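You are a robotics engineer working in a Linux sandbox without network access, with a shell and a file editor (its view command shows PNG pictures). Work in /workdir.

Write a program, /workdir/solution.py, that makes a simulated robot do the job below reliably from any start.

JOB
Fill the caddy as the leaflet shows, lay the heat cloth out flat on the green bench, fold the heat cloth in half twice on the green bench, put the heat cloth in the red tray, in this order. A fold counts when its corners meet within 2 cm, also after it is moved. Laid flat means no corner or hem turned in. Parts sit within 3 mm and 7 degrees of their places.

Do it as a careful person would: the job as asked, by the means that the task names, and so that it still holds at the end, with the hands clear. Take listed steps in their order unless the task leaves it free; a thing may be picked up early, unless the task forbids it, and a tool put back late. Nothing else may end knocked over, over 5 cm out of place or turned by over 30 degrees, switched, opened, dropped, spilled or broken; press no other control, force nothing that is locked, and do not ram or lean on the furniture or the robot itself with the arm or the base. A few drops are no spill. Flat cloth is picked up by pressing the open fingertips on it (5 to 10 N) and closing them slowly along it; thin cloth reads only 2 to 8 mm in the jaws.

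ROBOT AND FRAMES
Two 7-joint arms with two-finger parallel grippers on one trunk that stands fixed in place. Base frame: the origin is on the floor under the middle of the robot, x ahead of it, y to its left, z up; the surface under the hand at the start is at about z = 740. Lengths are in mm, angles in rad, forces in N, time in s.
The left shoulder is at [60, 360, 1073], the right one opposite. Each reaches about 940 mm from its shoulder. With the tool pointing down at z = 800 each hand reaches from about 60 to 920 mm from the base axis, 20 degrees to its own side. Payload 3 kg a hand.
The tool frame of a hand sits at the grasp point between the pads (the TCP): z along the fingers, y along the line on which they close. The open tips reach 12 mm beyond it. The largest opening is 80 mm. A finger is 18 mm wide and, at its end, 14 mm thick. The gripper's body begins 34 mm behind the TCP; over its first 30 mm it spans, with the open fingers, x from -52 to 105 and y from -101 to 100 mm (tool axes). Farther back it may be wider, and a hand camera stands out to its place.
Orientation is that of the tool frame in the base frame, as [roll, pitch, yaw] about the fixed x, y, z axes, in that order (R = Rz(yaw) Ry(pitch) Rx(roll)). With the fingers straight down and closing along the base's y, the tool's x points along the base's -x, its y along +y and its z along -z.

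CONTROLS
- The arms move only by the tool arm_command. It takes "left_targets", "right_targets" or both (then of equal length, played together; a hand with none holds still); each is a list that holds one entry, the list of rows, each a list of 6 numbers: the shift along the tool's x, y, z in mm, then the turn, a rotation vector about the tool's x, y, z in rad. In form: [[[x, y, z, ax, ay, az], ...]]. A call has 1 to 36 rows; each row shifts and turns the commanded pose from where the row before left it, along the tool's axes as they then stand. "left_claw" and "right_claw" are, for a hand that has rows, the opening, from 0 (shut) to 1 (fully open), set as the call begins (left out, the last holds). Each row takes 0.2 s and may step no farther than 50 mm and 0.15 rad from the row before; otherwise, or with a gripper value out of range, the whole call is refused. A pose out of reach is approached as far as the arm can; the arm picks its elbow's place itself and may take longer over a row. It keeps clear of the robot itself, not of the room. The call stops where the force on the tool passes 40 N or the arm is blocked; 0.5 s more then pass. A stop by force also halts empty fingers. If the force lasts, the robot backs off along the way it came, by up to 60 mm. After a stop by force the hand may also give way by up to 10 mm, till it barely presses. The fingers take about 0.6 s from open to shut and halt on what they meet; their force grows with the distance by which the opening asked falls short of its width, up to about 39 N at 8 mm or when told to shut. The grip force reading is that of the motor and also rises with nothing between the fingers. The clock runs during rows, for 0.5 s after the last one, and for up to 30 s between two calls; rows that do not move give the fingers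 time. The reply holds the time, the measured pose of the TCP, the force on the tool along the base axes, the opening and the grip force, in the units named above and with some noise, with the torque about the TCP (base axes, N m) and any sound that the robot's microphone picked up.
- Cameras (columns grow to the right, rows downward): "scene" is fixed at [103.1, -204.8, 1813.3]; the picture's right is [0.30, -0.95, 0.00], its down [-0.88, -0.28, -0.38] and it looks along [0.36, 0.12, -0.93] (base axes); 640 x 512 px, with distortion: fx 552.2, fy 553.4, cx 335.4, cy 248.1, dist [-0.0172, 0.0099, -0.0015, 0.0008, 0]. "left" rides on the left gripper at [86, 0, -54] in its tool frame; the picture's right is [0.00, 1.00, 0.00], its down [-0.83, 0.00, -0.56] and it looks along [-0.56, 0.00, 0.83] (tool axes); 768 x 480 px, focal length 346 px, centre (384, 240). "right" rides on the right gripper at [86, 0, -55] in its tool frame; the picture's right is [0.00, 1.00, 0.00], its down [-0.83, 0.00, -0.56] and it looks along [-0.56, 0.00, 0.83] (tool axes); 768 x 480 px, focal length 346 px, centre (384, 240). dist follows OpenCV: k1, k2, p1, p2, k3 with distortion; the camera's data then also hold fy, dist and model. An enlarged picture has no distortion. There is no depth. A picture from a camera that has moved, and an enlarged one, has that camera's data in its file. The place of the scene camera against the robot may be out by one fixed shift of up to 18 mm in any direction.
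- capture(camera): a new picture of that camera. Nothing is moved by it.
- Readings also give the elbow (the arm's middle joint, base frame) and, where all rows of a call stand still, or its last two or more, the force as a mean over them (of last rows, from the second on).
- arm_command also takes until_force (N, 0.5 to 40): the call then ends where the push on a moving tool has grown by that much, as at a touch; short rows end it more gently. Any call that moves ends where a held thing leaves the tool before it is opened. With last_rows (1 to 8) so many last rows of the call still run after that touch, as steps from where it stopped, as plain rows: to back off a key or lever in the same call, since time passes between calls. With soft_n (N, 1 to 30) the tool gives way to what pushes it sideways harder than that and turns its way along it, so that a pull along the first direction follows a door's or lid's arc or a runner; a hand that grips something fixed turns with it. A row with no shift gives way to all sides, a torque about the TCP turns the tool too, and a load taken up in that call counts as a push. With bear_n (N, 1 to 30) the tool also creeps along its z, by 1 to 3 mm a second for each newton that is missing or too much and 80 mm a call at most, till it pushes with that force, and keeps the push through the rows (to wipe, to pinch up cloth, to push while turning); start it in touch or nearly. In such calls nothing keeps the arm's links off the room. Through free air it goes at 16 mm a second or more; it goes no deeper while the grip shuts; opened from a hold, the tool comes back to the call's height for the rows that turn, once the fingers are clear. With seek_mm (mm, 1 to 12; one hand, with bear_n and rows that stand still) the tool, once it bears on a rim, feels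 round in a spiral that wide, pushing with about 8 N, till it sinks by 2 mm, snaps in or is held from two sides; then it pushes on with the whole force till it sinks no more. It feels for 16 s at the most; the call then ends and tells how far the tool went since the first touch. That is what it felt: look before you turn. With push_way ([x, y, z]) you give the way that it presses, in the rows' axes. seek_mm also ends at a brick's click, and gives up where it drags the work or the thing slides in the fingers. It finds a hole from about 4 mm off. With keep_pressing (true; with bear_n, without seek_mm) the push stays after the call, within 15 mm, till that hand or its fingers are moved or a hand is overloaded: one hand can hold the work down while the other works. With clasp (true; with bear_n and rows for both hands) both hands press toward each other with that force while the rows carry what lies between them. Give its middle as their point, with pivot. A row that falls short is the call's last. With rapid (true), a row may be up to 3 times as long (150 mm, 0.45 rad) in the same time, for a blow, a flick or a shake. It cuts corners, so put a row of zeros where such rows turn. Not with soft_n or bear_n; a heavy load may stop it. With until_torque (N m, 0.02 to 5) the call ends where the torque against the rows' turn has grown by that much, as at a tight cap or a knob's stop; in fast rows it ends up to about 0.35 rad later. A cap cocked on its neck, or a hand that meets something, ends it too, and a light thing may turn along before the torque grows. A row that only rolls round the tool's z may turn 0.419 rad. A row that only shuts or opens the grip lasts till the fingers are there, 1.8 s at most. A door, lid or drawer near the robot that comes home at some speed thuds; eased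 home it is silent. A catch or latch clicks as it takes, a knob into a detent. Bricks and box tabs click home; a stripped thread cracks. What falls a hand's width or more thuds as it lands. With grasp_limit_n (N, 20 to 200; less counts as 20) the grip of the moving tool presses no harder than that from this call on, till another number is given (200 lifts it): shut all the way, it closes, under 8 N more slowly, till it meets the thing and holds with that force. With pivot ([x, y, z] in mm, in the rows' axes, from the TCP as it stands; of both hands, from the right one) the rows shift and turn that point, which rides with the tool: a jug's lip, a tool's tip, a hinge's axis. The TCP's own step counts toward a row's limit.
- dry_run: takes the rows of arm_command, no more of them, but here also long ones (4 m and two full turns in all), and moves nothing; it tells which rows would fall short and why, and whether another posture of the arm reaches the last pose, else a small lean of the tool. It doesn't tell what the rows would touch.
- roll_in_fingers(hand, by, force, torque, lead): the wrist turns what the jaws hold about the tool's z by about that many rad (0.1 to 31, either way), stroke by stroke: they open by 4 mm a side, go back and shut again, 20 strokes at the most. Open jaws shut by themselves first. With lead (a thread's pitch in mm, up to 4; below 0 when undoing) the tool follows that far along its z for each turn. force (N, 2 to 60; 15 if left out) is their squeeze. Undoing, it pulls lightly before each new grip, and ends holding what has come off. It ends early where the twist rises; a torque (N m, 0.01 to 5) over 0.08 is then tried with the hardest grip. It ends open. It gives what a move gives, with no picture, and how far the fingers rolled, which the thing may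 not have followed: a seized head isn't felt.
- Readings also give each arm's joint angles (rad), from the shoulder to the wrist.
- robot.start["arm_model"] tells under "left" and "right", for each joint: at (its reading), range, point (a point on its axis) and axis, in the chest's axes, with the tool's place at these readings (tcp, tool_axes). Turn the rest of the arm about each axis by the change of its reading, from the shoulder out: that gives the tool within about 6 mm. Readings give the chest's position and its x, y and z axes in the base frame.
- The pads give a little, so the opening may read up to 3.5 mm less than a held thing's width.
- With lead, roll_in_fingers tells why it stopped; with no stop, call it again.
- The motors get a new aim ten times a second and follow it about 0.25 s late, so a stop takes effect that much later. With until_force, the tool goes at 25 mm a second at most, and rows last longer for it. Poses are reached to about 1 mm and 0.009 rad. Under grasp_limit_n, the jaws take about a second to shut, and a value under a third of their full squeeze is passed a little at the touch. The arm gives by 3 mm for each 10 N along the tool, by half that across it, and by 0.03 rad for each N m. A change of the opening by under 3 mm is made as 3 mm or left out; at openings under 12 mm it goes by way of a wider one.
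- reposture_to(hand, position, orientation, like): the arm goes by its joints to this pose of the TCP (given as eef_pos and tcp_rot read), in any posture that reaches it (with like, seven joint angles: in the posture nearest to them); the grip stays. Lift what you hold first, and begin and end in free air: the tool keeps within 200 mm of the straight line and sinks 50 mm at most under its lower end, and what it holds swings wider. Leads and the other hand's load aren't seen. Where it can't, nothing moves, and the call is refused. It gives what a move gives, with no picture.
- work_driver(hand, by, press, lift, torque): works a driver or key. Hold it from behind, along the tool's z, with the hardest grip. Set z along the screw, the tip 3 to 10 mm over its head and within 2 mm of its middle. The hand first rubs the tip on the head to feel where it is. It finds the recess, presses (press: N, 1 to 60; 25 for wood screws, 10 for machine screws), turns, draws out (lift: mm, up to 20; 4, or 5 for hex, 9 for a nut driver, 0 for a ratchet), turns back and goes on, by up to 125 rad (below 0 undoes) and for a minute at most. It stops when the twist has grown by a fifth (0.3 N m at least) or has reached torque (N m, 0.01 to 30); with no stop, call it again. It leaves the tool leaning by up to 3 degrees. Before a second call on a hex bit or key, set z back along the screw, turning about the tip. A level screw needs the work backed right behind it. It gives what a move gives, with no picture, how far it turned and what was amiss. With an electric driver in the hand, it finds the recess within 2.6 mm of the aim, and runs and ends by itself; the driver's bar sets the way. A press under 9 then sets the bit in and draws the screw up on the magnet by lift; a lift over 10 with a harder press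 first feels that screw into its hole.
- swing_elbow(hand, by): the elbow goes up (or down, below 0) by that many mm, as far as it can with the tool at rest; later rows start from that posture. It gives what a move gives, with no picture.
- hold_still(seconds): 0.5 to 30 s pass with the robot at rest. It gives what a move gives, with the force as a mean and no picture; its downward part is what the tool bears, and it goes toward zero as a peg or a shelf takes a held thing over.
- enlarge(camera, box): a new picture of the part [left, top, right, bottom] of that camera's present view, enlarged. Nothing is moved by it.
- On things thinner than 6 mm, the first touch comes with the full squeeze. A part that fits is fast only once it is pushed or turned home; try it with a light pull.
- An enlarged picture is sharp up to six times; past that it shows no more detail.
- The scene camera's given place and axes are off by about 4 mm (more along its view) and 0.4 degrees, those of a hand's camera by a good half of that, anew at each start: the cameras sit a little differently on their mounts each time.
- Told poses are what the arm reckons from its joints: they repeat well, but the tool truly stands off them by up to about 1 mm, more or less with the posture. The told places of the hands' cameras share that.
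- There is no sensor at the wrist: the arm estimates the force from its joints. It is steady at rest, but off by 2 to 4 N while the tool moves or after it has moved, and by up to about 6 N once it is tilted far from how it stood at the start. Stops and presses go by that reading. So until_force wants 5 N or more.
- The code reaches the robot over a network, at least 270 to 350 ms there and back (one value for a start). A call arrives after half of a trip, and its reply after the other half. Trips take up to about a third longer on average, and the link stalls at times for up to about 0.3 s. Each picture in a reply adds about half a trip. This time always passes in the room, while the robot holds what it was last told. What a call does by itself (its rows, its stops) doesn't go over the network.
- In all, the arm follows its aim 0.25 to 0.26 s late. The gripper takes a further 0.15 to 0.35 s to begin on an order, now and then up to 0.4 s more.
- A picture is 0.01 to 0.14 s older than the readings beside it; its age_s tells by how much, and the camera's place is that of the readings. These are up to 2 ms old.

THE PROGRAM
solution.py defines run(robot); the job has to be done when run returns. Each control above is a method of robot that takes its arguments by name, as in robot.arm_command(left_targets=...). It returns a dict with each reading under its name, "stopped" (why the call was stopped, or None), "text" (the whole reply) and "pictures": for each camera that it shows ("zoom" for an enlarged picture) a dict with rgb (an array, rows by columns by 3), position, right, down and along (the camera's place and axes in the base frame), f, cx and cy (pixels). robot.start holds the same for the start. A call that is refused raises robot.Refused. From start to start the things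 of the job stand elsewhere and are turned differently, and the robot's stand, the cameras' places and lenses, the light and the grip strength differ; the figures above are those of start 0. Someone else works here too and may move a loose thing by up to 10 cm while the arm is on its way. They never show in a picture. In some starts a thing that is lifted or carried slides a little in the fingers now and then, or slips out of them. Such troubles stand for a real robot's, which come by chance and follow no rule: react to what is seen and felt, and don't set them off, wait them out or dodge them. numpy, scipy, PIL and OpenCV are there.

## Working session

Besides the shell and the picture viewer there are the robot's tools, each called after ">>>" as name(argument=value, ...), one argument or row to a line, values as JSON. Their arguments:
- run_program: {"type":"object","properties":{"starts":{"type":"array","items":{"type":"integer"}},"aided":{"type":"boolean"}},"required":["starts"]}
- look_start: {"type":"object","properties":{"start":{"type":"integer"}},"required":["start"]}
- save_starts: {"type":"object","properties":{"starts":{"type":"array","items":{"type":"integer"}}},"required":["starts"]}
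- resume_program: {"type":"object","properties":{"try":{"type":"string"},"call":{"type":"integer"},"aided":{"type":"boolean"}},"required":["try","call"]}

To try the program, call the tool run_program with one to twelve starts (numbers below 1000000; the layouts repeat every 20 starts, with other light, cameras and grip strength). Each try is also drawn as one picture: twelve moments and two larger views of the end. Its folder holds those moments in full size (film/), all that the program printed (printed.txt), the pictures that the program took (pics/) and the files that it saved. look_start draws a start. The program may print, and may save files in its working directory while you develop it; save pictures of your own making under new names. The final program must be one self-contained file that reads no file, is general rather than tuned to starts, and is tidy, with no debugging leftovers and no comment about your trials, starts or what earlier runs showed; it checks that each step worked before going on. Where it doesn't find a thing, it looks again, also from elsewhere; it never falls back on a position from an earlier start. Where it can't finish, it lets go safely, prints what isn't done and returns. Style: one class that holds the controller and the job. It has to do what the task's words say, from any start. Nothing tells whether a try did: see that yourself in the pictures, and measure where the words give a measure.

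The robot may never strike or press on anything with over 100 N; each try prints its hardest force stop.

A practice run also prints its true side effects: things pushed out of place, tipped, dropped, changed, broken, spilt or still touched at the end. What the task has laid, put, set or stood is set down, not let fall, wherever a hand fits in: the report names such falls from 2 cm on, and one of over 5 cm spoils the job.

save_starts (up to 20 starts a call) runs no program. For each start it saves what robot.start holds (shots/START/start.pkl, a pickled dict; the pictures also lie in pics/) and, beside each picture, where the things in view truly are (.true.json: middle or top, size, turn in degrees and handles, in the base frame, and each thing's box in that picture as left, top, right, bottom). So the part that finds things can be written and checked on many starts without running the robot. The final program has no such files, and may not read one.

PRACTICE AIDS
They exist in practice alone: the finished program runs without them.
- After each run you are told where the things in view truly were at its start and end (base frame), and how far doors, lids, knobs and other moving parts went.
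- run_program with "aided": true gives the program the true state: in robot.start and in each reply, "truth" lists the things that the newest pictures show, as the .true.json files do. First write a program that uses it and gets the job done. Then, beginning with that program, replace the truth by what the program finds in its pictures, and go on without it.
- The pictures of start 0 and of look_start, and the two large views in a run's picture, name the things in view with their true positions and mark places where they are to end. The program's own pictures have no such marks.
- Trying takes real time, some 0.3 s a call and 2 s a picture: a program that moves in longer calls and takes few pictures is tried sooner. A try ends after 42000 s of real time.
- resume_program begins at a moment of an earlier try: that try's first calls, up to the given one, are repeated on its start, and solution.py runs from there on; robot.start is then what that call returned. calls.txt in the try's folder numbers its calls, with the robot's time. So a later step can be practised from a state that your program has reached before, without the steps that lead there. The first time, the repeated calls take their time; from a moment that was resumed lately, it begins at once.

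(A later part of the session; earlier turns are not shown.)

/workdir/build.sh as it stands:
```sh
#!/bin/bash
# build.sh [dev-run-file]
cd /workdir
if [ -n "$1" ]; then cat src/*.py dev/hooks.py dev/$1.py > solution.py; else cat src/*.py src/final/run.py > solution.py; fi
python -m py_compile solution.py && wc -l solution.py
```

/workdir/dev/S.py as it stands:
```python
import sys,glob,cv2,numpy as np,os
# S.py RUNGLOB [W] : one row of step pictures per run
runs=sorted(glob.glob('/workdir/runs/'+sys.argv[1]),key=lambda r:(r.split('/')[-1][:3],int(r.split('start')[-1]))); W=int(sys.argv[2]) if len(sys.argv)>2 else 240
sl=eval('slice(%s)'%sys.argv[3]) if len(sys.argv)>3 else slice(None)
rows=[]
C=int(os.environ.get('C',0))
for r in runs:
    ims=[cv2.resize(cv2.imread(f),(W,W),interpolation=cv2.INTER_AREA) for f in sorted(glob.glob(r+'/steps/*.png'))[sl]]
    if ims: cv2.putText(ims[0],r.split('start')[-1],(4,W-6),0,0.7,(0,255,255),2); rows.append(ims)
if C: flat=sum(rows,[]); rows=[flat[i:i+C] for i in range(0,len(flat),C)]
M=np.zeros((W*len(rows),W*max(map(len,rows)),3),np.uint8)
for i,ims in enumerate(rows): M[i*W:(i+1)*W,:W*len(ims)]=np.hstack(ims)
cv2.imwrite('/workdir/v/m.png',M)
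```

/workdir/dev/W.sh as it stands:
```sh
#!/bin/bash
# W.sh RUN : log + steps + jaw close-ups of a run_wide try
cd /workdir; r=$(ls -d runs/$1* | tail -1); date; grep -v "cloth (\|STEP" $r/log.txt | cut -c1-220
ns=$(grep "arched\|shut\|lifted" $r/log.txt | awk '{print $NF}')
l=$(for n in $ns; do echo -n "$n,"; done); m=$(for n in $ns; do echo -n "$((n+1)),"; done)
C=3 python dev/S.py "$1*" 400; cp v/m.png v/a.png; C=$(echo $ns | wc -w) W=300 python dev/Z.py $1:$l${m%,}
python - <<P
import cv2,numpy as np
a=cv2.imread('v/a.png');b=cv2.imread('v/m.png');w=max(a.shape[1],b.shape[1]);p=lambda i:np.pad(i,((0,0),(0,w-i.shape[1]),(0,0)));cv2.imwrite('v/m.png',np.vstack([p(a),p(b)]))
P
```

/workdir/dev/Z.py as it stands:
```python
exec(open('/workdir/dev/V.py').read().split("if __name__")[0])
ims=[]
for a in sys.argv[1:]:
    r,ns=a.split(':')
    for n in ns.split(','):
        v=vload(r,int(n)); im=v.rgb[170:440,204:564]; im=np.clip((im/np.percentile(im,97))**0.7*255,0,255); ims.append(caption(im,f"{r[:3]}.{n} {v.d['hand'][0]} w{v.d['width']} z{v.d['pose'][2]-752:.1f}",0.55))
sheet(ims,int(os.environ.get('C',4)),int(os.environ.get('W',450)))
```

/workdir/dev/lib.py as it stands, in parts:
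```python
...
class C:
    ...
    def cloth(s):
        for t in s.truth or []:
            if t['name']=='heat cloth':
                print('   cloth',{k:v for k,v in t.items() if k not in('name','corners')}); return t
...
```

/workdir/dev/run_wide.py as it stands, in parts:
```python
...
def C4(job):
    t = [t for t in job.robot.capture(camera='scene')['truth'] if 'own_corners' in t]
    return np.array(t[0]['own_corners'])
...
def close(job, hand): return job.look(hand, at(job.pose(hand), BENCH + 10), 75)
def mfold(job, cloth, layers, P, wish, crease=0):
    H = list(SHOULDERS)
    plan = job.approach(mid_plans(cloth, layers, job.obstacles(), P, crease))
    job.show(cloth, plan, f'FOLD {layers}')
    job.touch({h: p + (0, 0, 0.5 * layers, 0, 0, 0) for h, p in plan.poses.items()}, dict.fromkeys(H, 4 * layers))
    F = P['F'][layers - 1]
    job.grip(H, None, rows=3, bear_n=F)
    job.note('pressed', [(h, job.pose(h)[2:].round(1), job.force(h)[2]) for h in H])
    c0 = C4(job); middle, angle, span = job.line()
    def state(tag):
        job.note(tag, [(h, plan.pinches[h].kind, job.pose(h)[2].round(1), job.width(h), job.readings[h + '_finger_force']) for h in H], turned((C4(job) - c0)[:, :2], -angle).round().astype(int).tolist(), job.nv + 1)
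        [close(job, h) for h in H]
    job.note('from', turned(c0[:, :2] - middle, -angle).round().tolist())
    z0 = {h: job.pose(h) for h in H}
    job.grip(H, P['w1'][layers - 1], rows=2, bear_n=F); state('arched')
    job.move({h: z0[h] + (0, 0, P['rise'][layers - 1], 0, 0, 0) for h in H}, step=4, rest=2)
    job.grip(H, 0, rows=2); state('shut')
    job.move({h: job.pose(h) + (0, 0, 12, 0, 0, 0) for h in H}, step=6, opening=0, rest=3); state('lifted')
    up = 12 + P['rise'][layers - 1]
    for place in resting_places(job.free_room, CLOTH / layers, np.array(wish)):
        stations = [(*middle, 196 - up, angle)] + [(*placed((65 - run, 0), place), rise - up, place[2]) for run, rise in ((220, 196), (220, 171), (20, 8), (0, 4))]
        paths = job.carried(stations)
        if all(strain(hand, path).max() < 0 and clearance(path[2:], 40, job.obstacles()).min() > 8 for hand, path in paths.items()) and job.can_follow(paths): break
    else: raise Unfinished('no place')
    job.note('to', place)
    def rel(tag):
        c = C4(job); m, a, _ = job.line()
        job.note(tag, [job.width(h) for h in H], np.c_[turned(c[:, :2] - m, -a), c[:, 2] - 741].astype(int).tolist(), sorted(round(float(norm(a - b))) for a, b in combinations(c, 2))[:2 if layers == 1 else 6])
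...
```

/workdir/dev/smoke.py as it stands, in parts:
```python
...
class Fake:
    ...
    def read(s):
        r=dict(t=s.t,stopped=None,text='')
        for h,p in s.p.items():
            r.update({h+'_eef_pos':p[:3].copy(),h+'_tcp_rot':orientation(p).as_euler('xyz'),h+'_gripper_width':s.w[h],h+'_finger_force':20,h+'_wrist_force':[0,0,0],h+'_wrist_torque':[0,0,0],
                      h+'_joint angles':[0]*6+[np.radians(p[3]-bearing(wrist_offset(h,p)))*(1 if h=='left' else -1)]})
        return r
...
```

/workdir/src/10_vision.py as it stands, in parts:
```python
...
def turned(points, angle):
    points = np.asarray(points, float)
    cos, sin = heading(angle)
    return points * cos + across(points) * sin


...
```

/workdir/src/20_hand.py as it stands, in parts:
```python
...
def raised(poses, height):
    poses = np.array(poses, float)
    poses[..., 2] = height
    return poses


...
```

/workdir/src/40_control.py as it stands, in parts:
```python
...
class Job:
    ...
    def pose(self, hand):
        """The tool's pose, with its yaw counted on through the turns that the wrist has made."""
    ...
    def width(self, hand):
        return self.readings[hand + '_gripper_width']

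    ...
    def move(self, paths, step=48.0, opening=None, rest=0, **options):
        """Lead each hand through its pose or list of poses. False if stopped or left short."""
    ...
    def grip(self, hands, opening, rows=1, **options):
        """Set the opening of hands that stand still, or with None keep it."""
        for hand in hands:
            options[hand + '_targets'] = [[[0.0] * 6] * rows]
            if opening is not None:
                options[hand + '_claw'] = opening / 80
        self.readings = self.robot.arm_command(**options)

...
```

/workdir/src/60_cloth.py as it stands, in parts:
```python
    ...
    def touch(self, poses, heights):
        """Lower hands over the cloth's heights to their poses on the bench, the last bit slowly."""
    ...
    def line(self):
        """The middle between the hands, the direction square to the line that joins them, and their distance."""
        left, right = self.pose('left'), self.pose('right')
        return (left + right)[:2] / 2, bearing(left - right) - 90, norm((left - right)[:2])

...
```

```bash
cd /workdir && for r in 052 053 054; do dev/W.sh $r | grep -v "pressed\| to \|UTC\|end$"; cp v/m.png v/w$r.png; done; python - <<'E'
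import cv2,numpy as np
ims=[cv2.imread(f'/workdir/v/w{r}.png')[400:] for r in ('052','053','054')]
w=max(i.shape[1] for i in ims)
cv2.imwrite('/workdir/v/m.png',np.vstack([np.pad(i,((0,6),(0,w-i.shape[1]),(0,0))) for i in ims]))
E
```

```text
[410] {'one': (15, 40, None), 'spine': (16, 42, 0), 'open': (15, 42, -8), 'lead': (0, 0), 'F': (7, 7), 'w1': (17, 20), 'rise': (5, 6)}
[438] from [[-165.0, 175.0], [-164.0, -159.0], [163.0, -166.0], [166.0, 159.0]]
[440] arched [('left', 'one', (754.0), 15.3, 1.1), ('right', 'one', (753.8), 15.5, 0.7)] [[12, 1], [11, 0], [-7, -3], [-11, 6]] 4
[446] shut [('left', 'one', (755.2), 2.5, 23.0), ('right', 'one', (756.4), 2.5, 22.6)] [[12, -1], [15, -1], [-14, -2], [-19, 7]] 6
[449] lifted [('left', 'one', (767.2), 2.5, 22.9), ('right', 'one', (768.3), 2.5, 23.1)] [[13, -1], [16, -1], [-15, -2], [-19, 7]] 8
[457] hanging [2.5, 2.5] [[-3, 172, 16], [-16, -156, 17], [4, -165, 15], [1, 163, 18]] [11, 23]
[466] FOLDED [29.4, 30.4] [[-160, 165, 1], [-150, -161, 1], [-147, -168, 1], [-156, 161, 0]] [6, 8]
[506] from [[-169.0, -82.0], [158.0, -79.0], [165.0, -77.0], [-165.0, -78.0]]
[509] arched [('left', 'spine', (754.4), 18.7, 1.1), ('right', 'open', (755.7), 19.9, 1.8)] [[8, 3], [-8, 1], [-8, 0], [8, 2]] 13
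[514] shut [('left', 'spine', (757.4), 4.2, 23.0), ('right', 'open', (758.1), 2.5, 23.1)] [[18, 0], [-8, 11], [-5, 14], [8, 5]] 15
[517] lifted [('left', 'spine', (768.7), 4.2, 22.8), ('right', 'open', (770.0), 2.5, 22.8)] [[19, -1], [-9, 11], [-5, 13], [8, 5]] 17
[526] hanging [4.2, 2.5] [[-6, -72, 16], [22, -76, 23], [46, -4, 0], [26, -8, 0]] [20, 30, 71, 74, 79, 88]
[535] FOLDED [29.4, 29.4] [[-150, -77, 0], [-145, -68, 0], [-159, -5, 0], [-175, -6, 0]] [9, 16, 65, 69, 73, 75]
[410] {'one': (15, 40, None), 'spine': (16, 42, 0), 'open': (15, 42, -8), 'lead': (5, 0), 'F': (7, 7), 'w1': (17, 20), 'rise': (5, 6)}
[438] from [[-160.0, 175.0], [-159.0, -159.0], [169.0, -166.0], [172.0, 159.0]]
[441] arched [('left', 'one', (753.8), 17.4, 0.1), ('right', 'one', (753.9), 17.2, 0.0)] [[15, 0], [14, 1], [-8, -4], [-9, 5]] 4
[447] shut [('left', 'one', (756.0), 2.3, 13.6), ('right', 'one', (756.4), 2.3, 18.6)] [[50, 13], [10, 18], [-51, -19], [-6, -15]] 6
[451] lifted [('left', 'one', (768.0), 2.3, 14.1), ('right', 'one', (768.1), 2.3, 19.0)] [[50, 13], [12, 17], [-50, -18], [-8, -12]] 8
[459] hanging [2.5, 2.1] [[3, 173, 33], [-30, -147, 35], [-25, -165, 17], [2, 163, 16]] [20, 26]
[468] FOLDED [29.6, 30.2] [[-129, 180, 0], [-147, -148, 2], [-151, -168, 0], [-155, 162, 2]] [20, 33]
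[508] from [[-178.0, -55.0], [151.0, -69.0], [171.0, -73.0], [-160.0, -82.0]]
[511] arched [('left', 'spine', (754.4), 19.7, 0.0), ('right', 'open', (755.0), 18.7, 1.8)] [[9, -3], [-12, -5], [-12, -4], [9, -3]] 13
[520] shut [('left', 'spine', (756.4), 2.3, 4.1), ('right', 'open', (759.2), 2.3, 23.4)] [[9, 1], [-22, -10], [-20, -7], [2, 4]] 15
[524] lifted [('left', 'spine', (768.0), 2.3, 4.2), ('right', 'open', (770.4), 2.3, 22.8)] [[11, 1], [-23, -10], [-20, -7], [3, 4]] 17
[532] hanging [2.3, 2.3] [[-2, -46, 0], [5, -82, 42], [48, 166, 0], [-23, 59, 3]] [56, 108, 129, 150, 219, 255]
[542] FOLDED [30.4, 30.4] [[-172, -53, 0], [-81, -53, 0], [-174, 166, 0], [-221, 60, 6]] [91, 117, 124, 181, 220, 240]
[410] {'one': (15, 40, None), 'spine': (16, 42, 0), 'open': (15, 42, -8), 'lead': (-5, 3), 'F': (7, 7), 'w1': (17, 20), 'rise': (5, 6)}
[438] from [[-170.0, 175.0], [-169.0, -159.0], [159.0, -167.0], [162.0, 158.0]]
[441] arched [('left', 'one', (753.8), 14.7, 0.6), ('right', 'one', (753.9), 15.1, 0.3)] [[14, 0], [12, 0], [-6, -3], [-11, 6]] 4
[447] shut [('left', 'one', (754.7), 2.7, 14.3), ('right', 'one', (756.8), 2.5, 22.7)] [[18, -2], [21, -3], [-9, -1], [-16, 8]] 6
[451] lifted [('left', 'one', (766.4), 2.7, 15.1), ('right', 'one', (768.0), 2.5, 23.4)] [[19, -3], [21, -3], [-11, -2], [-15, 7]] 8
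[459] hanging [2.7, 2.5] [[0, 171, 15], [-19, -156, 18], [1, -166, 16], [2, 163, 17]] [9, 23]
[468] FOLDED [29.6, 30.4] [[-161, 164, 1], [-150, -162, 3], [-148, -167, 4], [-156, 161, 0]] [5, 6]
[509] from [[-166.0, -82.0], [161.0, -81.0], [166.0, -79.0], [-163.0, -76.0]]
[512] arched [('left', 'spine', (754.3), 19.3, 1.1), ('right', 'open', (755.8), 18.3, 1.0)] [[9, 2], [-9, 0], [-10, -1], [8, 2]] 13
[518] shut [('left', 'spine', (756.3), 4.2, 23.1), ('right', 'open', (759.2), 5.2, 23.0)] [[13, -1], [-13, 5], [-15, 4], [11, -1]] 15
[522] lifted [('left', 'spine', (768.2), 4.2, 22.8), ('right', 'open', (770.7), 5.2, 23.4)] [[15, -1], [-14, 5], [-15, 3], [13, -1]] 17
[530] hanging [4.2, 5.2] [[-15, -80, 15], [11, -79, 22], [6, -78, 16], [-15, -74, 14]] [6, 8, 22, 22, 28, 28]
[540] FOLDED [30.4, 29.4] [[-151, -82, 4], [-134, -81, 0], [-144, -82, 0], [-150, -78, 3]] [4, 8, 9, 10, 17, 18]
```

View /workdir/v/m.png

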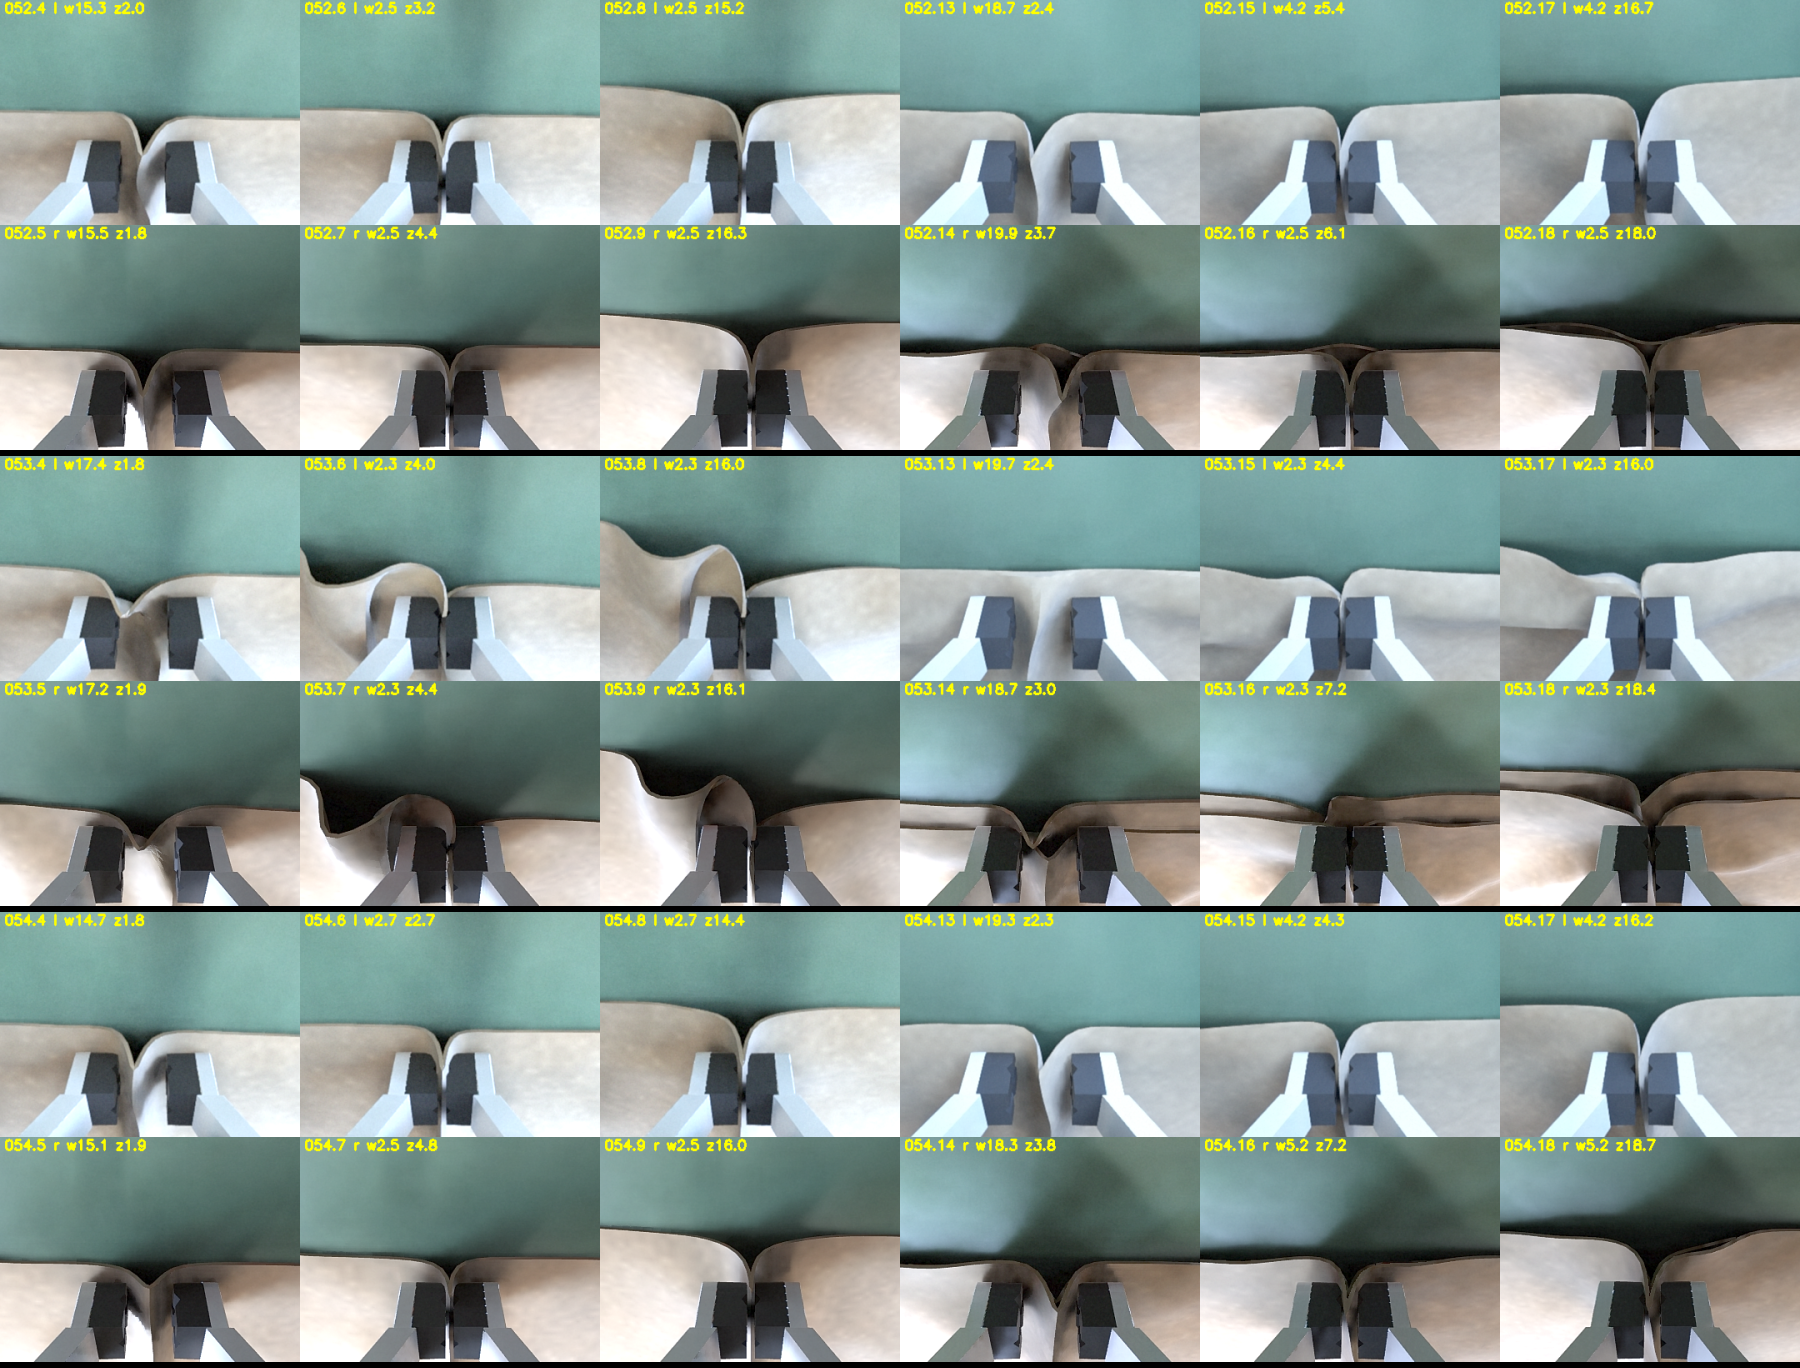

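```bash
cd /workdir
python - <<'E'
s=open('/workdir/dev/run_wide.py').read()
a=s.index("    job.touch({h: p"); b=s.index("    for place in resting_places")
s=s[:a]+'''    F = P['F'][layers - 1]; c0 = C4(job); middle, angle, span = job.line()
    def state(tag):
        job.note(tag, [(h, plan.pinches[h].kind, job.pose(h)[2].round(1), job.width(h), job.readings[h + '_finger_force']) for h in H], turned((C4(job) - c0)[:, :2], -angle).round().astype(int).tolist(), job.nv + 1)
        [close(job, h) for h in H]
    job.note('from', turned(c0[:, :2] - middle, -angle).round().tolist())
    groups = [H] if layers == 1 or not P.get('seq') else [[h for h in H if plan.pinches[h].kind == k] for k in ('spine', 'open')]
    if len(groups) > 1: job.move({h: p + (0, 0, 25, 0, 0, 0) for h, p in plan.poses.items()}, step=20)
    for G in groups:
        job.touch({h: plan.poses[h] + (0, 0, 0.5 * layers, 0, 0, 0) for h in G}, dict.fromkeys(G, 4 * layers))
        job.grip(G, None, rows=3, bear_n=F)
        z0 = {h: job.pose(h) for h in G}
        job.grip(G, P['w1'][layers - 1], rows=2, bear_n=F)
        if G is groups[-1]: state('arched')
        job.move({h: z0[h] + (0, 0, P['rise'][layers - 1], 0, 0, 0) for h in G}, step=4, rest=2)
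        job.grip(G, 0, rows=2, **P.get('slow', {}))
        if G is groups[-1]: state('shut')
        else: job.move({h: job.pose(h) + (0, 0, P['seq'], 0, 0, 0) for h in G}, step=6, opening=0)
    job.move({h: raised(job.pose(h), plan.poses[h][2] + 20) for h in H}, step=6, opening=0, rest=3); state('lifted')
    up = 16
'''+s[b:]
open('/workdir/dev/run_wide.py','w').write(s)
E
cat > dev/params.txt <<'E'
dict(one=(15,40,None), spine=(16,42,0), open=(15,42,-8), lead=(0,0), F=(7,7), w1=(17,13), rise=(5,6), slow=dict(bear_n=1))
dict(one=(15,40,None), spine=(16,42,0), open=(15,42,-8), lead=(0,0), F=(7,7), w1=(17,13), rise=(5,6), seq=15)
dict(one=(15,40,None), spine=(16,42,0), open=(15,42,-8), lead=(0,-4), F=(7,7), w1=(17,13), rise=(5,6), seq=30)
E
./build.sh run_wide
```

```text
1984 solution.py
```

>>> resume_program(
  try="043_start116",
  call=186,
  aided=true,
)

```text
start 116: the program ran to its end; ended at 562 s after 85 calls; force stops 0; side effects: kit tray was pushed out of place; picture: runs/055_start116/film.png
truly, at the start (base frame, mm): wooden caddy middle [519.0, 327.0, 757.0], turned -82.0 degrees; green stringer tube middle [617.0, 415.0, 797.0], turned -101.0 degrees; red stringer tube middle [622.0, 293.0, 797.0], turned -71.0 degrees; blue stringer tube middle [617.0, 201.0, 797.0], turned -62.0 degrees; black stringer tube middle [615.0, 124.0, 797.0], turned -69.0 degrees; short candle middle [412.0, 466.0, 779.0], turned -113.0 degrees; short candle middle [356.0, 261.0, 779.0], turned -127.0 degrees; candle block middle [559.0, 172.0, 765.0], turned -37.0 degrees; glue bottle middle [445.0, 543.0, 784.0], turned 109.0 degrees; heat cloth middle [537.0, -24.0, 759.0], its own corners [[526.0, 71.0, 747.0], [455.0, -52.0,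 741.0], [499.0, -168.0, 741.0], [672.0, 14.0, 741.0]], 30% lying open; green bench top [670.0, -7.0, 740.0], turned 90.0 degrees; kit tray top [540.0, -385.0, 744.0], turned -90.0 degrees; leaflet middle [829.0, 302.0, 873.0], turned -99.0 degrees; red tray middle [540.0, -385.0, 755.0], turned -90.0 degrees
truly, at the end (base frame, mm): wooden caddy middle [519.0, 328.0, 757.0], turned -83.0 degrees; green stringer tube middle [556.0, 269.0, 805.0], turned -104.0 degrees; red stringer tube middle [539.0, 394.0, 805.0], turned -71.0 degrees; blue stringer tube middle [550.0, 311.0, 805.0], turned -63.0 degrees; black stringer tube middle [545.0, 352.0, 805.0], turned -62.0 degrees; short candle middle [490.0, 343.0, 787.0], turned -150.0 degrees; short candle middle [484.0, 384.0, 787.0], turned -128.0 degrees; candle block middle [493.0, 306.0, 773.0], turned -82.0 degrees; glue bottle middle [500.0, 264.0, 792.0], turned 107.0 degrees; heat cloth middle [524.0, -67.0, 749.0], its own corners [[416.0, -123.0, 742.0], [427.0, -116.0, 741.0], [437.0, -32.0, 741.0], [432.0, -20.0, 741.0]], 29% lying open; green bench top [670.0, -7.0, 740.0], turned 90.0 degrees; kit tray top [541.0, -470.0, 744.0], turned -90.0 degrees; red tray middle [541.0, -470.0, 755.0], turned -90.0 degrees
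```

>>> resume_program(
  try="043_start116",
  call=186,
  aided=true,
)

```text
start 116: the program ran to its end; ended at 579 s after 93 calls; force stops 0; side effects: kit tray was pushed out of place; picture: runs/056_start116/film.png
truly, at the start (base frame, mm): wooden caddy middle [519.0, 327.0, 757.0], turned -82.0 degrees; green stringer tube middle [617.0, 415.0, 797.0], turned -101.0 degrees; red stringer tube middle [622.0, 293.0, 797.0], turned -71.0 degrees; blue stringer tube middle [617.0, 201.0, 797.0], turned -62.0 degrees; black stringer tube middle [615.0, 124.0, 797.0], turned -69.0 degrees; short candle middle [412.0, 466.0, 779.0], turned -113.0 degrees; short candle middle [356.0, 261.0, 779.0], turned -127.0 degrees; candle block middle [559.0, 172.0, 765.0], turned -37.0 degrees; glue bottle middle [445.0, 543.0, 784.0], turned 109.0 degrees; heat cloth middle [537.0, -24.0, 759.0], its own corners [[526.0, 71.0, 747.0], [455.0, -52.0, 741.0], [499.0, -168.0, 741.0], [672.0, 14.0, 741.0]], 30% lying open; green bench top [670.0, -7.0, 740.0], turned 90.0 degrees; kit tray top [540.0, -385.0, 744.0], turned -90.0 degrees; leaflet middle [829.0, 302.0, 873.0], turned -99.0 degrees; red tray middle [540.0, -385.0, 755.0], turned -90.0 degrees
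truly, at the end (base frame, mm): wooden caddy middle [519.0, 328.0, 757.0], turned -83.0 degrees; green stringer tube middle [556.0, 269.0, 805.0], turned -104.0 degrees; red stringer tube middle [539.0, 394.0, 805.0], turned -71.0 degrees; blue stringer tube middle [550.0, 311.0, 805.0], turned -63.0 degrees; black stringer tube middle [545.0, 352.0, 805.0], turned -62.0 degrees; short candle middle [490.0, 343.0, 787.0], turned -150.0 degrees; short candle middle [484.0, 384.0, 787.0], turned -128.0 degrees; candle block middle [493.0, 306.0, 773.0], turned -82.0 degrees; glue bottle middle [500.0, 264.0, 792.0], turned 107.0 degrees; heat cloth middle [530.0, -57.0, 747.0], its own corners [[418.0, -114.0, 741.0], [472.0, -104.0, 741.0], [486.0, -35.0, 741.0], [439.0, 12.0, 751.0]], 31% lying open; green bench top [670.0, -7.0, 740.0], turned 90.0 degrees; kit tray top [541.0, -470.0, 744.0], turned -90.0 degrees; red tray middle [541.0, -470.0, 755.0], turned -90.0 degrees
```

>>> resume_program(
  try="043_start116",
  call=186,
  aided=true,
)

```text
start 116: the program ran to its end; ended at 576 s after 93 calls; force stops 0; side effects: kit tray was pushed out of place; picture: runs/057_start116/film.png
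truly, at the start (base frame, mm): wooden caddy middle [519.0, 327.0, 757.0], turned -82.0 degrees; green stringer tube middle [617.0, 415.0, 797.0], turned -101.0 degrees; red stringer tube middle [622.0, 293.0, 797.0], turned -71.0 degrees; blue stringer tube middle [617.0, 201.0, 797.0], turned -62.0 degrees; black stringer tube middle [615.0, 124.0, 797.0], turned -69.0 degrees; short candle middle [412.0, 466.0, 779.0], turned -113.0 degrees; short candle middle [356.0, 261.0, 779.0], turned -127.0 degrees; candle block middle [559.0, 172.0, 765.0], turned -37.0 degrees; glue bottle middle [445.0, 543.0, 784.0], turned 109.0 degrees; heat cloth middle [537.0, -24.0, 759.0], its own corners [[526.0, 71.0, 747.0], [455.0, -52.0, 741.0], [499.0, -168.0, 741.0], [672.0, 14.0, 741.0]], 30% lying open; green bench top [670.0, -7.0, 740.0], turned 90.0 degrees; kit tray top [540.0, -385.0, 744.0], turned -90.0 degrees; leaflet middle [829.0, 302.0, 873.0], turned -99.0 degrees; red tray middle [540.0, -385.0, 755.0], turned -90.0 degrees
truly, at the end (base frame, mm): wooden caddy middle [519.0, 328.0, 757.0], turned -83.0 degrees; green stringer tube middle [556.0, 269.0, 805.0], turned -104.0 degrees; red stringer tube middle [539.0, 394.0, 805.0], turned -71.0 degrees; blue stringer tube middle [550.0, 311.0, 805.0], turned -63.0 degrees; black stringer tube middle [545.0, 352.0, 805.0], turned -62.0 degrees; short candle middle [490.0, 343.0, 787.0], turned -150.0 degrees; short candle middle [484.0, 384.0, 787.0], turned -128.0 degrees; candle block middle [493.0, 306.0, 773.0], turned -82.0 degrees; glue bottle middle [500.0, 264.0, 792.0], turned 107.0 degrees; heat cloth middle [531.0, -78.0, 747.0], its own corners [[414.0, -89.0, 742.0], [441.0, -124.0, 741.0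], [423.0, -105.0, 741.0], [419.0, -91.0, 741.0]], 27% lying open; green bench top [670.0, -7.0, 740.0], turned 90.0 degrees; kit tray top [541.0, -470.0, 744.0], turned -90.0 degrees; red tray middle [541.0, -470.0, 755.0], turned -90.0 degrees
```

```bash
cd /workdir && cat > dev/W3.sh <<'E'
#!/bin/bash
cd /workdir; for r in "$@"; do dev/W.sh $r | grep -v "pressed\| to \|UTC\|end$" | sed "s/'left', //; s/'right', //"; cp v/m.png v/w$r.png; done; python - "$@" <<'P'
import cv2,numpy as np,sys
ims=[cv2.imread(f'/workdir/v/w{r}.png')[400:] for r in sys.argv[1:]]
w=max(i.shape[1] for i in ims)
M=np.vstack([np.pad(i,((0,6),(0,w-i.shape[1]),(0,0))) for i in ims])
cv2.imwrite('/workdir/v/m.png',cv2.resize(M,None,fx=.75,fy=.75,interpolation=cv2.INTER_AREA))
P
E
chmod +x dev/W3.sh; dev/W3.sh 055 056 057
```

```text
[410] {'one': (15, 40, None), 'spine': (16, 42, 0), 'open': (15, 42, -8), 'lead': (0, 0), 'F': (7, 7), 'w1': (17, 13), 'rise': (5, 6), 'slow': {'bear_n': 1}}
[431] from [[-166.0, 173.0], [-163.0, -161.0], [165.0, -166.0], [166.0, 159.0]]
[440] arched [('one', (753.8), 15.3, 1.1), ('one', (753.7), 17.0, 0.0)] [[13, -1], [14, -1], [-9, -2], [-12, 6]] 4
[446] shut [('one', (755.0), 2.5, 22.9), ('one', (755.3), 2.5, 22.7)] [[15, 1], [13, -1], [-16, -4], [-18, 5]] 6
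[450] lifted [('one', (771.8), 2.5, 22.9), ('one', (772.0), 2.5, 23.1)] [[16, 0], [16, -1], [-17, -4], [-20, 6]] 8
[459] hanging [2.5, 2.5] [[-5, 171, 22], [-11, -155, 22], [12, -167, 23], [0, 162, 23]] [10, 27]
[467] FOLDED [29.4, 29.8] [[-150, 170, 2], [-148, -163, 0], [-141, -172, 0], [-148, 164, 0]] [7, 11]
[501] from [[-173.0, -77.0], [160.0, -77.0], [169.0, -70.0], [-168.0, -74.0]]
[511] arched [('spine', (754.3), 12.0, 1.4), ('open', (755.6), 14.1, 5.3)] [[31, -13], [-11, 0], [-8, 1], [8, 4]] 13
[514] move (['stopped in row 3 (right hand): the held thing left the tool; the commanded pose is now the measured one'], [(([ 635.,  -27.,  756., -135.,   -0.,    0.]), ([ 636.,  -29.,  760., -135.,    0.,    0.]
[520] shut [('spine', (756.0), 4.2, 8.0), ('open', (757.7), 2.1, 22.6)] [[28, -13], [-8, 4], [-6, 6], [7, 6]] 15
[524] lifted [('spine', (772.0), 4.2, 8.1), ('open', (772.3), 2.1, 23.1)] [[28, -11], [-11, 6], [-8, 7], [6, 6]] 17
[532] hanging [4.2, 2.1] [[-15, -79, 20], [18, -76, 25], [33, -2, 0], [3, -9, 0]] [30, 35, 73, 75, 80, 93]
[541] FOLDED [30.0, 30.0] [[-148, -84, 1], [-142, -72, 0], [-174, 5, 0], [-184, 13, 0]] [13, 13, 85, 93, 96, 104]
[410] {'one': (15, 40, None), 'spine': (16, 42, 0), 'open': (15, 42, -8), 'lead': (0, 0), 'F': (7, 7), 'w1': (17, 13), 'rise': (5, 6), 'seq': 15}
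[431] from [[-165.0, 173.0], [-163.0, -160.0], [164.0, -167.0], [167.0, 158.0]]
[441] arched [('one', (754.0), 15.1, 1.2), ('one', (753.7), 17.0, 0.0)] [[14, 0], [14, 0], [-10, -3], [-10, 5]] 4
[447] shut [('one', (755.1), 2.5, 22.9), ('one', (755.9), 2.5, 22.7)] [[14, 0], [14, 0], [-15, -3], [-19, 6]] 6
[450] lifted [('one', (772.1), 2.5, 22.9), ('one', (772.3), 2.5, 23.1)] [[16, 0], [16, -1], [-17, -3], [-21, 7]] 8
[459] hanging [2.5, 2.5] [[-3, 173, 22], [-15, -156, 21], [5, -165, 21], [5, 163, 24]] [13, 22]
[467] FOLDED [29.4, 29.6] [[-151, 171, 1], [-150, -162, 1], [-143, -168, 1], [-142, 167, 0]] [9, 10]
[500] from [[-175.0, -78.0], [159.0, -80.0], [165.0, -74.0], [-171.0, -70.0]]
[527] arched [('spine', (770.9), 5.0, 3.1), ('open', (755.6), 13.2, 0.5)] [[16, 8], [-14, 9], [-8, 10], [9, 8]] 13
[537] shut [('spine', (770.8), 5.0, 2.9), ('open', (758.8), 2.9, 3.3)] [[22, 2], [-14, 9], [-8, 10], [10, 8]] 15
[541] lifted [('spine', (771.8), 5.0, 3.1), ('open', (772.8), 2.9, 3.0)] [[23, 1], [-14, 9], [-8, 10], [9, 8]] 17
[549] hanging [5.0, 2.9] [[-1, -71, 21], [18, -73, 30], [66, 47, 3], [29, 45, 0]] [22, 37, 123, 124, 133, 138]
[558] FOLDED [29.4, 30.2] [[-150, -75, 0], [-108, -40, 0], [-130, 26, 0], [-194, 44, 10]] [55, 67, 70, 104, 121, 128]
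[410] {'one': (15, 40, None), 'spine': (16, 42, 0), 'open': (15, 42, -8), 'lead': (0, -4), 'F': (7, 7), 'w1': (17, 13), 'rise': (5, 6), 'seq': 30}
[431] from [[-165.0, 174.0], [-164.0, -159.0], [164.0, -166.0], [167.0, 159.0]]
[441] arched [('one', (754.0), 17.2, 0.0), ('one', (754.0), 16.8, 0.2)] [[13, 1], [10, 0], [-7, -3], [-11, 6]] 4
[447] shut [('one', (754.8), 2.5, 22.6), ('one', (756.1), 2.5, 23.1)] [[14, 0], [15, -2], [-14, -3], [-19, 7]] 6
[450] lifted [('one', (772.3), 2.5, 23.0), ('one', (772.4), 2.5, 23.6)] [[16, 0], [18, -2], [-15, -2], [-20, 8]] 8
[458] hanging [2.5, 2.5] [[-9, 174, 23], [-19, -154, 22], [1, -164, 20], [-1, 165, 25]] [12, 23]
[467] FOLDED [29.4, 29.4] [[-151, 171, 0], [-148, -162, 1], [-143, -168, 1], [-142, 168, 0]] [8, 10]
[500] from [[-179.0, -76.0], [155.0, -79.0], [162.0, -74.0], [-175.0, -67.0]]
[524] arched [('spine', (787.2), 2.5, 23.0), ('open', (754.9), 13.2, 0.7)] [[19, 16], [-14, 10], [-13, 8], [16, 9]] 13
[534] shut [('spine', (787.2), 2.5, 23.1), ('open', (758.3), 5.7, 4.7)] [[16, 19], [-19, 8], [-15, 6], [14, 11]] 15
[538] lifted [('spine', (772.4), 2.5, 22.6), ('open', (772.1), 2.5, 23.1)] [[16, 18], [-29, 0], [-20, -1], [13, 11]] 17
[546] hanging [2.5, 2.5] [[-17, -59, 16], [9, -71, 37], [8, -69, 19], [-8, -60, 20]] [10, 18, 19, 27, 28, 36]
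[556] FOLDED [29.6, 30.4] [[-165, -58, 1], [-124, -74, 0], [-149, -67, 0], [-160, -57, 0]] [5, 15, 18, 26, 40, 44]
```

View /workdir/v/m.png

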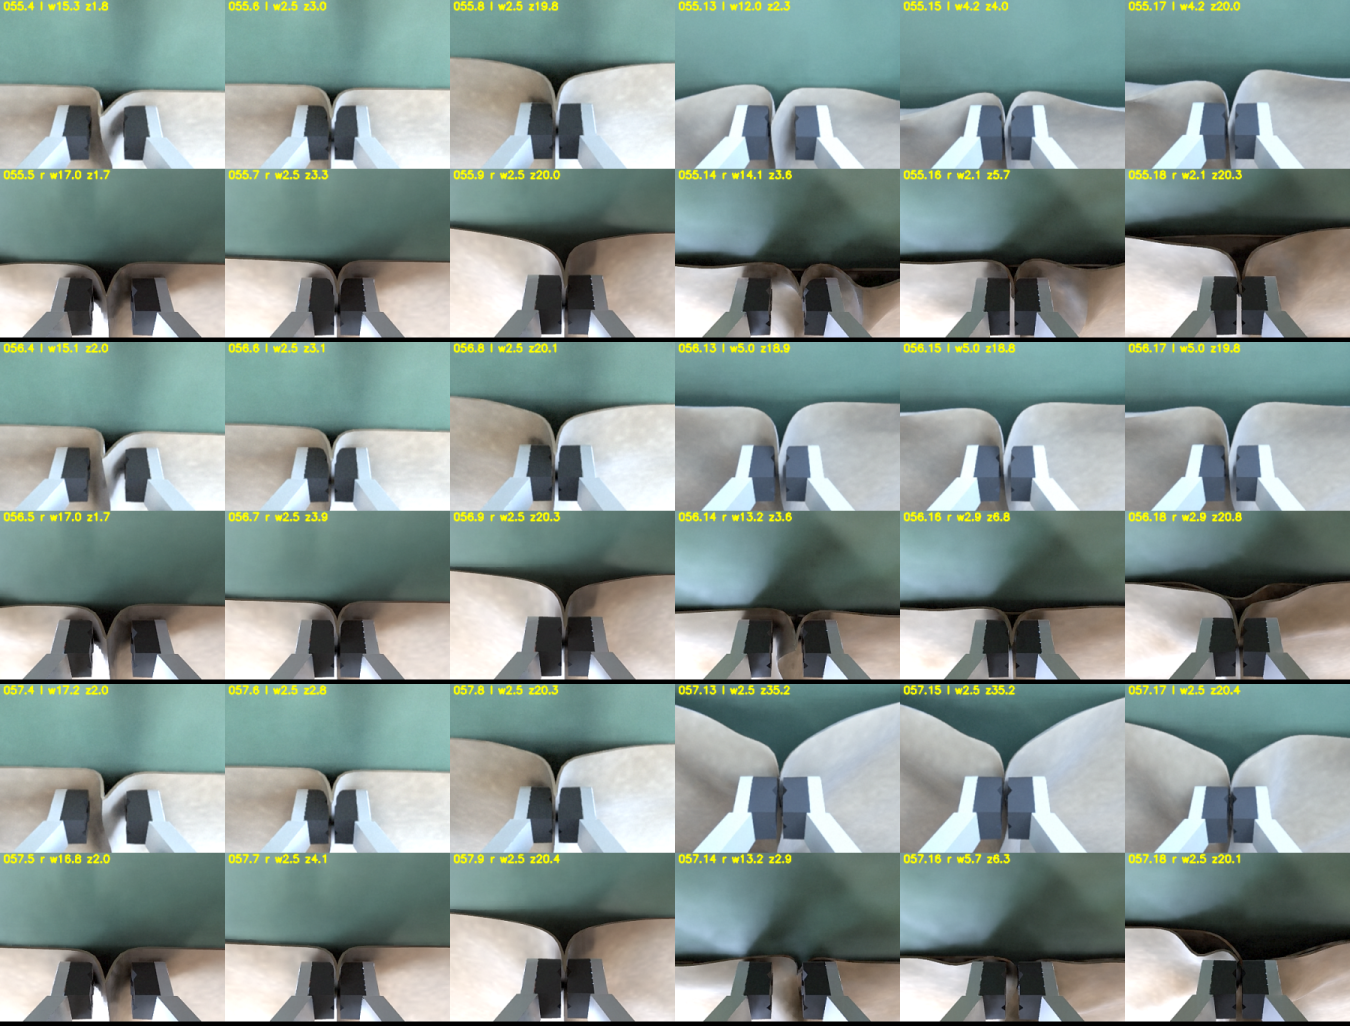

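```bash
cd /workdir
python - <<'E'
s=open('/workdir/dev/run_wide.py').read()
s=s.replace("job.grip(G, P['w1'][layers - 1], rows=2, bear_n=F)","job.grip(G, plan.pinches[G[0]].opening - P['travel'][plan.pinches[G[0]].kind], rows=2, bear_n=F)")
s=s.replace("        job.touch({h: plan.poses[h]","        if len(groups) > 1 and G is groups[1]: state('guide arched')\n        job.touch({h: plan.poses[h]")
open('/workdir/dev/run_wide.py','w').write(s)
E
cat > dev/params.txt <<'E'
dict(one=(15,40,None), spine=(16,42,0), open=(18,60,-8), lead=(0,0), F=(7,7), travel=dict(one=23,spine=26,open=28), rise=(5,4), seq=30)
dict(one=(15,40,None), spine=(16,42,0), open=(18,76,-8), lead=(0,0), F=(7,7), travel=dict(one=23,spine=26,open=30), rise=(5,4), seq=30)
dict(one=(15,40,None), spine=(16,42,0), open=(18,52,-8), lead=(0,0), F=(7,5), travel=dict(one=23,spine=26,open=28), rise=(5,4), seq=50)
E
./build.sh run_wide
```

```text
1985 solution.py
```

>>> resume_program(
  try="043_start116",
  call=186,
  aided=true,
)

```text
start 116: the program ran to its end; ended at 578 s after 96 calls; force stops 0; side effects: kit tray was pushed out of place; picture: runs/058_start116/film.png
truly, at the start (base frame, mm): wooden caddy middle [519.0, 327.0, 757.0], turned -82.0 degrees; green stringer tube middle [617.0, 415.0, 797.0], turned -101.0 degrees; red stringer tube middle [622.0, 293.0, 797.0], turned -71.0 degrees; blue stringer tube middle [617.0, 201.0, 797.0], turned -62.0 degrees; black stringer tube middle [615.0, 124.0, 797.0], turned -69.0 degrees; short candle middle [412.0, 466.0, 779.0], turned -113.0 degrees; short candle middle [356.0, 261.0, 779.0], turned -127.0 degrees; candle block middle [559.0, 172.0, 765.0], turned -37.0 degrees; glue bottle middle [445.0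, 543.0, 784.0], turned 109.0 degrees; heat cloth middle [537.0, -24.0, 759.0], its own corners [[526.0, 71.0, 747.0], [455.0, -52.0, 741.0], [499.0, -168.0, 741.0], [672.0, 14.0, 741.0]], 30% lying open; green bench top [670.0, -7.0, 740.0], turned 90.0 degrees; kit tray top [540.0, -385.0, 744.0], turned -90.0 degrees; leaflet middle [829.0, 302.0, 873.0], turned -99.0 degrees; red tray middle [540.0, -385.0, 755.0], turned -90.0 degrees
truly, at the end (base frame, mm): wooden caddy middle [519.0, 328.0, 757.0], turned -83.0 degrees; green stringer tube middle [556.0, 269.0, 805.0], turned -104.0 degrees; red stringer tube middle [539.0, 394.0, 805.0], turned -71.0 degrees; blue stringer tube middle [550.0, 311.0, 805.0], turned -63.0 degrees; black stringer tube middle [545.0, 352.0, 805.0], turned -62.0 degrees; short candle middle [490.0, 343.0, 787.0], turned -150.0 degrees; short candle middle [484.0, 384.0, 787.0], turned -128.0 degrees; candle block middle [493.0, 306.0, 773.0], turned -82.0 degrees; glue bottle middle [500.0, 264.0, 792.0], turned 107.0 degrees; heat cloth middle [531.0, -64.0, 753.0], its own corners [[418.0, -102.0, 741.0], [529.0, -148.0, 741.0], [447.0, -9.0, 741.0], [445.0, -5.0, 743.0]], 28% lying open; green bench top [670.0, -7.0, 740.0], turned 90.0 degrees; kit tray top [541.0, -470.0, 744.0], turned -90.0 degrees; red tray middle [541.0, -470.0, 755.0], turned -90.0 degrees
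```

>>> resume_program(
  try="043_start116",
  call=186,
  aided=true,
)

```text
start 116: the program ran to its end; ended at 574 s after 96 calls; force stops 0; side effects: kit tray was pushed out of place; picture: runs/059_start116/film.png
truly, at the start (base frame, mm): wooden caddy middle [519.0, 327.0, 757.0], turned -82.0 degrees; green stringer tube middle [617.0, 415.0, 797.0], turned -101.0 degrees; red stringer tube middle [622.0, 293.0, 797.0], turned -71.0 degrees; blue stringer tube middle [617.0, 201.0, 797.0], turned -62.0 degrees; black stringer tube middle [615.0, 124.0, 797.0], turned -69.0 degrees; short candle middle [412.0, 466.0, 779.0], turned -113.0 degrees; short candle middle [356.0, 261.0, 779.0], turned -127.0 degrees; candle block middle [559.0, 172.0, 765.0], turned -37.0 degrees; glue bottle middle [445.0, 543.0, 784.0], turned 109.0 degrees; heat cloth middle [537.0, -24.0, 759.0], its own corners [[526.0, 71.0, 747.0], [455.0, -52.0, 741.0], [499.0, -168.0, 741.0], [672.0, 14.0, 741.0]], 30% lying open; green bench top [670.0, -7.0, 740.0], turned 90.0 degrees; kit tray top [540.0, -385.0, 744.0], turned -90.0 degrees; leaflet middle [829.0, 302.0, 873.0], turned -99.0 degrees; red tray middle [540.0, -385.0, 755.0], turned -90.0 degrees
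truly, at the end (base frame, mm): wooden caddy middle [519.0, 328.0, 757.0], turned -83.0 degrees; green stringer tube middle [556.0, 269.0, 805.0], turned -104.0 degrees; red stringer tube middle [539.0, 394.0, 805.0], turned -71.0 degrees; blue stringer tube middle [550.0, 311.0, 805.0], turned -63.0 degrees; black stringer tube middle [545.0, 352.0, 805.0], turned -62.0 degrees; short candle middle [490.0, 343.0, 787.0], turned -150.0 degrees; short candle middle [484.0, 384.0, 787.0], turned -128.0 degrees; candle block middle [493.0, 306.0, 773.0], turned -82.0 degrees; glue bottle middle [500.0, 264.0, 792.0], turned 107.0 degrees; heat cloth middle [533.0, -90.0, 748.0], its own corners [[426.0, -141.0, 742.0], [515.0, -138.0, 741.0], [420.0, -94.0, 741.0], [431.0, -137.0, 741.0]], 27% lying open; green bench top [670.0, -7.0, 740.0], turned 90.0 degrees; kit tray top [541.0, -470.0, 744.0], turned -90.0 degrees; red tray middle [541.0, -470.0, 755.0], turned -90.0 degrees
```

>>> resume_program(
  try="043_start116",
  call=186,
  aided=true,
)

```text
start 116: the program ran to its end; ended at 583 s after 96 calls; force stops 0; side effects: kit tray was pushed out of place; picture: runs/060_start116/film.png
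truly, at the start (base frame, mm): wooden caddy middle [519.0, 327.0, 757.0], turned -82.0 degrees; green stringer tube middle [617.0, 415.0, 797.0], turned -101.0 degrees; red stringer tube middle [622.0, 293.0, 797.0], turned -71.0 degrees; blue stringer tube middle [617.0, 201.0, 797.0], turned -62.0 degrees; black stringer tube middle [615.0, 124.0, 797.0], turned -69.0 degrees; short candle middle [412.0, 466.0, 779.0], turned -113.0 degrees; short candle middle [356.0, 261.0, 779.0], turned -127.0 degrees; candle block middle [559.0, 172.0, 765.0], turned -37.0 degrees; glue bottle middle [445.0, 543.0, 784.0], turned 109.0 degrees; heat cloth middle [537.0, -24.0, 759.0], its own corners [[526.0, 71.0, 747.0], [455.0, -52.0, 741.0], [499.0, -168.0, 741.0], [672.0, 14.0, 741.0]], 30% lying open; green bench top [670.0, -7.0, 740.0], turned 90.0 degrees; kit tray top [540.0, -385.0, 744.0], turned -90.0 degrees; leaflet middle [829.0, 302.0, 873.0], turned -99.0 degrees; red tray middle [540.0, -385.0, 755.0], turned -90.0 degrees
truly, at the end (base frame, mm): wooden caddy middle [519.0, 328.0, 757.0], turned -83.0 degrees; green stringer tube middle [556.0, 269.0, 805.0], turned -104.0 degrees; red stringer tube middle [539.0, 394.0, 805.0], turned -71.0 degrees; blue stringer tube middle [550.0, 311.0, 805.0], turned -63.0 degrees; black stringer tube middle [545.0, 352.0, 805.0], turned -62.0 degrees; short candle middle [490.0, 343.0, 787.0], turned -150.0 degrees; short candle middle [484.0, 384.0, 787.0], turned -128.0 degrees; candle block middle [493.0, 306.0, 773.0], turned -82.0 degrees; glue bottle middle [500.0, 264.0, 792.0], turned 107.0 degrees; heat cloth middle [533.0, -90.0, 746.0], its own corners [[425.0, -130.0, 741.0], [498.0, -123.0,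 741.0], [424.0, -118.0, 741.0], [430.0, -121.0, 743.0]], 26% lying open; green bench top [670.0, -7.0, 740.0], turned 90.0 degrees; kit tray top [541.0, -470.0, 744.0], turned -90.0 degrees; red tray middle [541.0, -470.0, 755.0], turned -90.0 degrees
```

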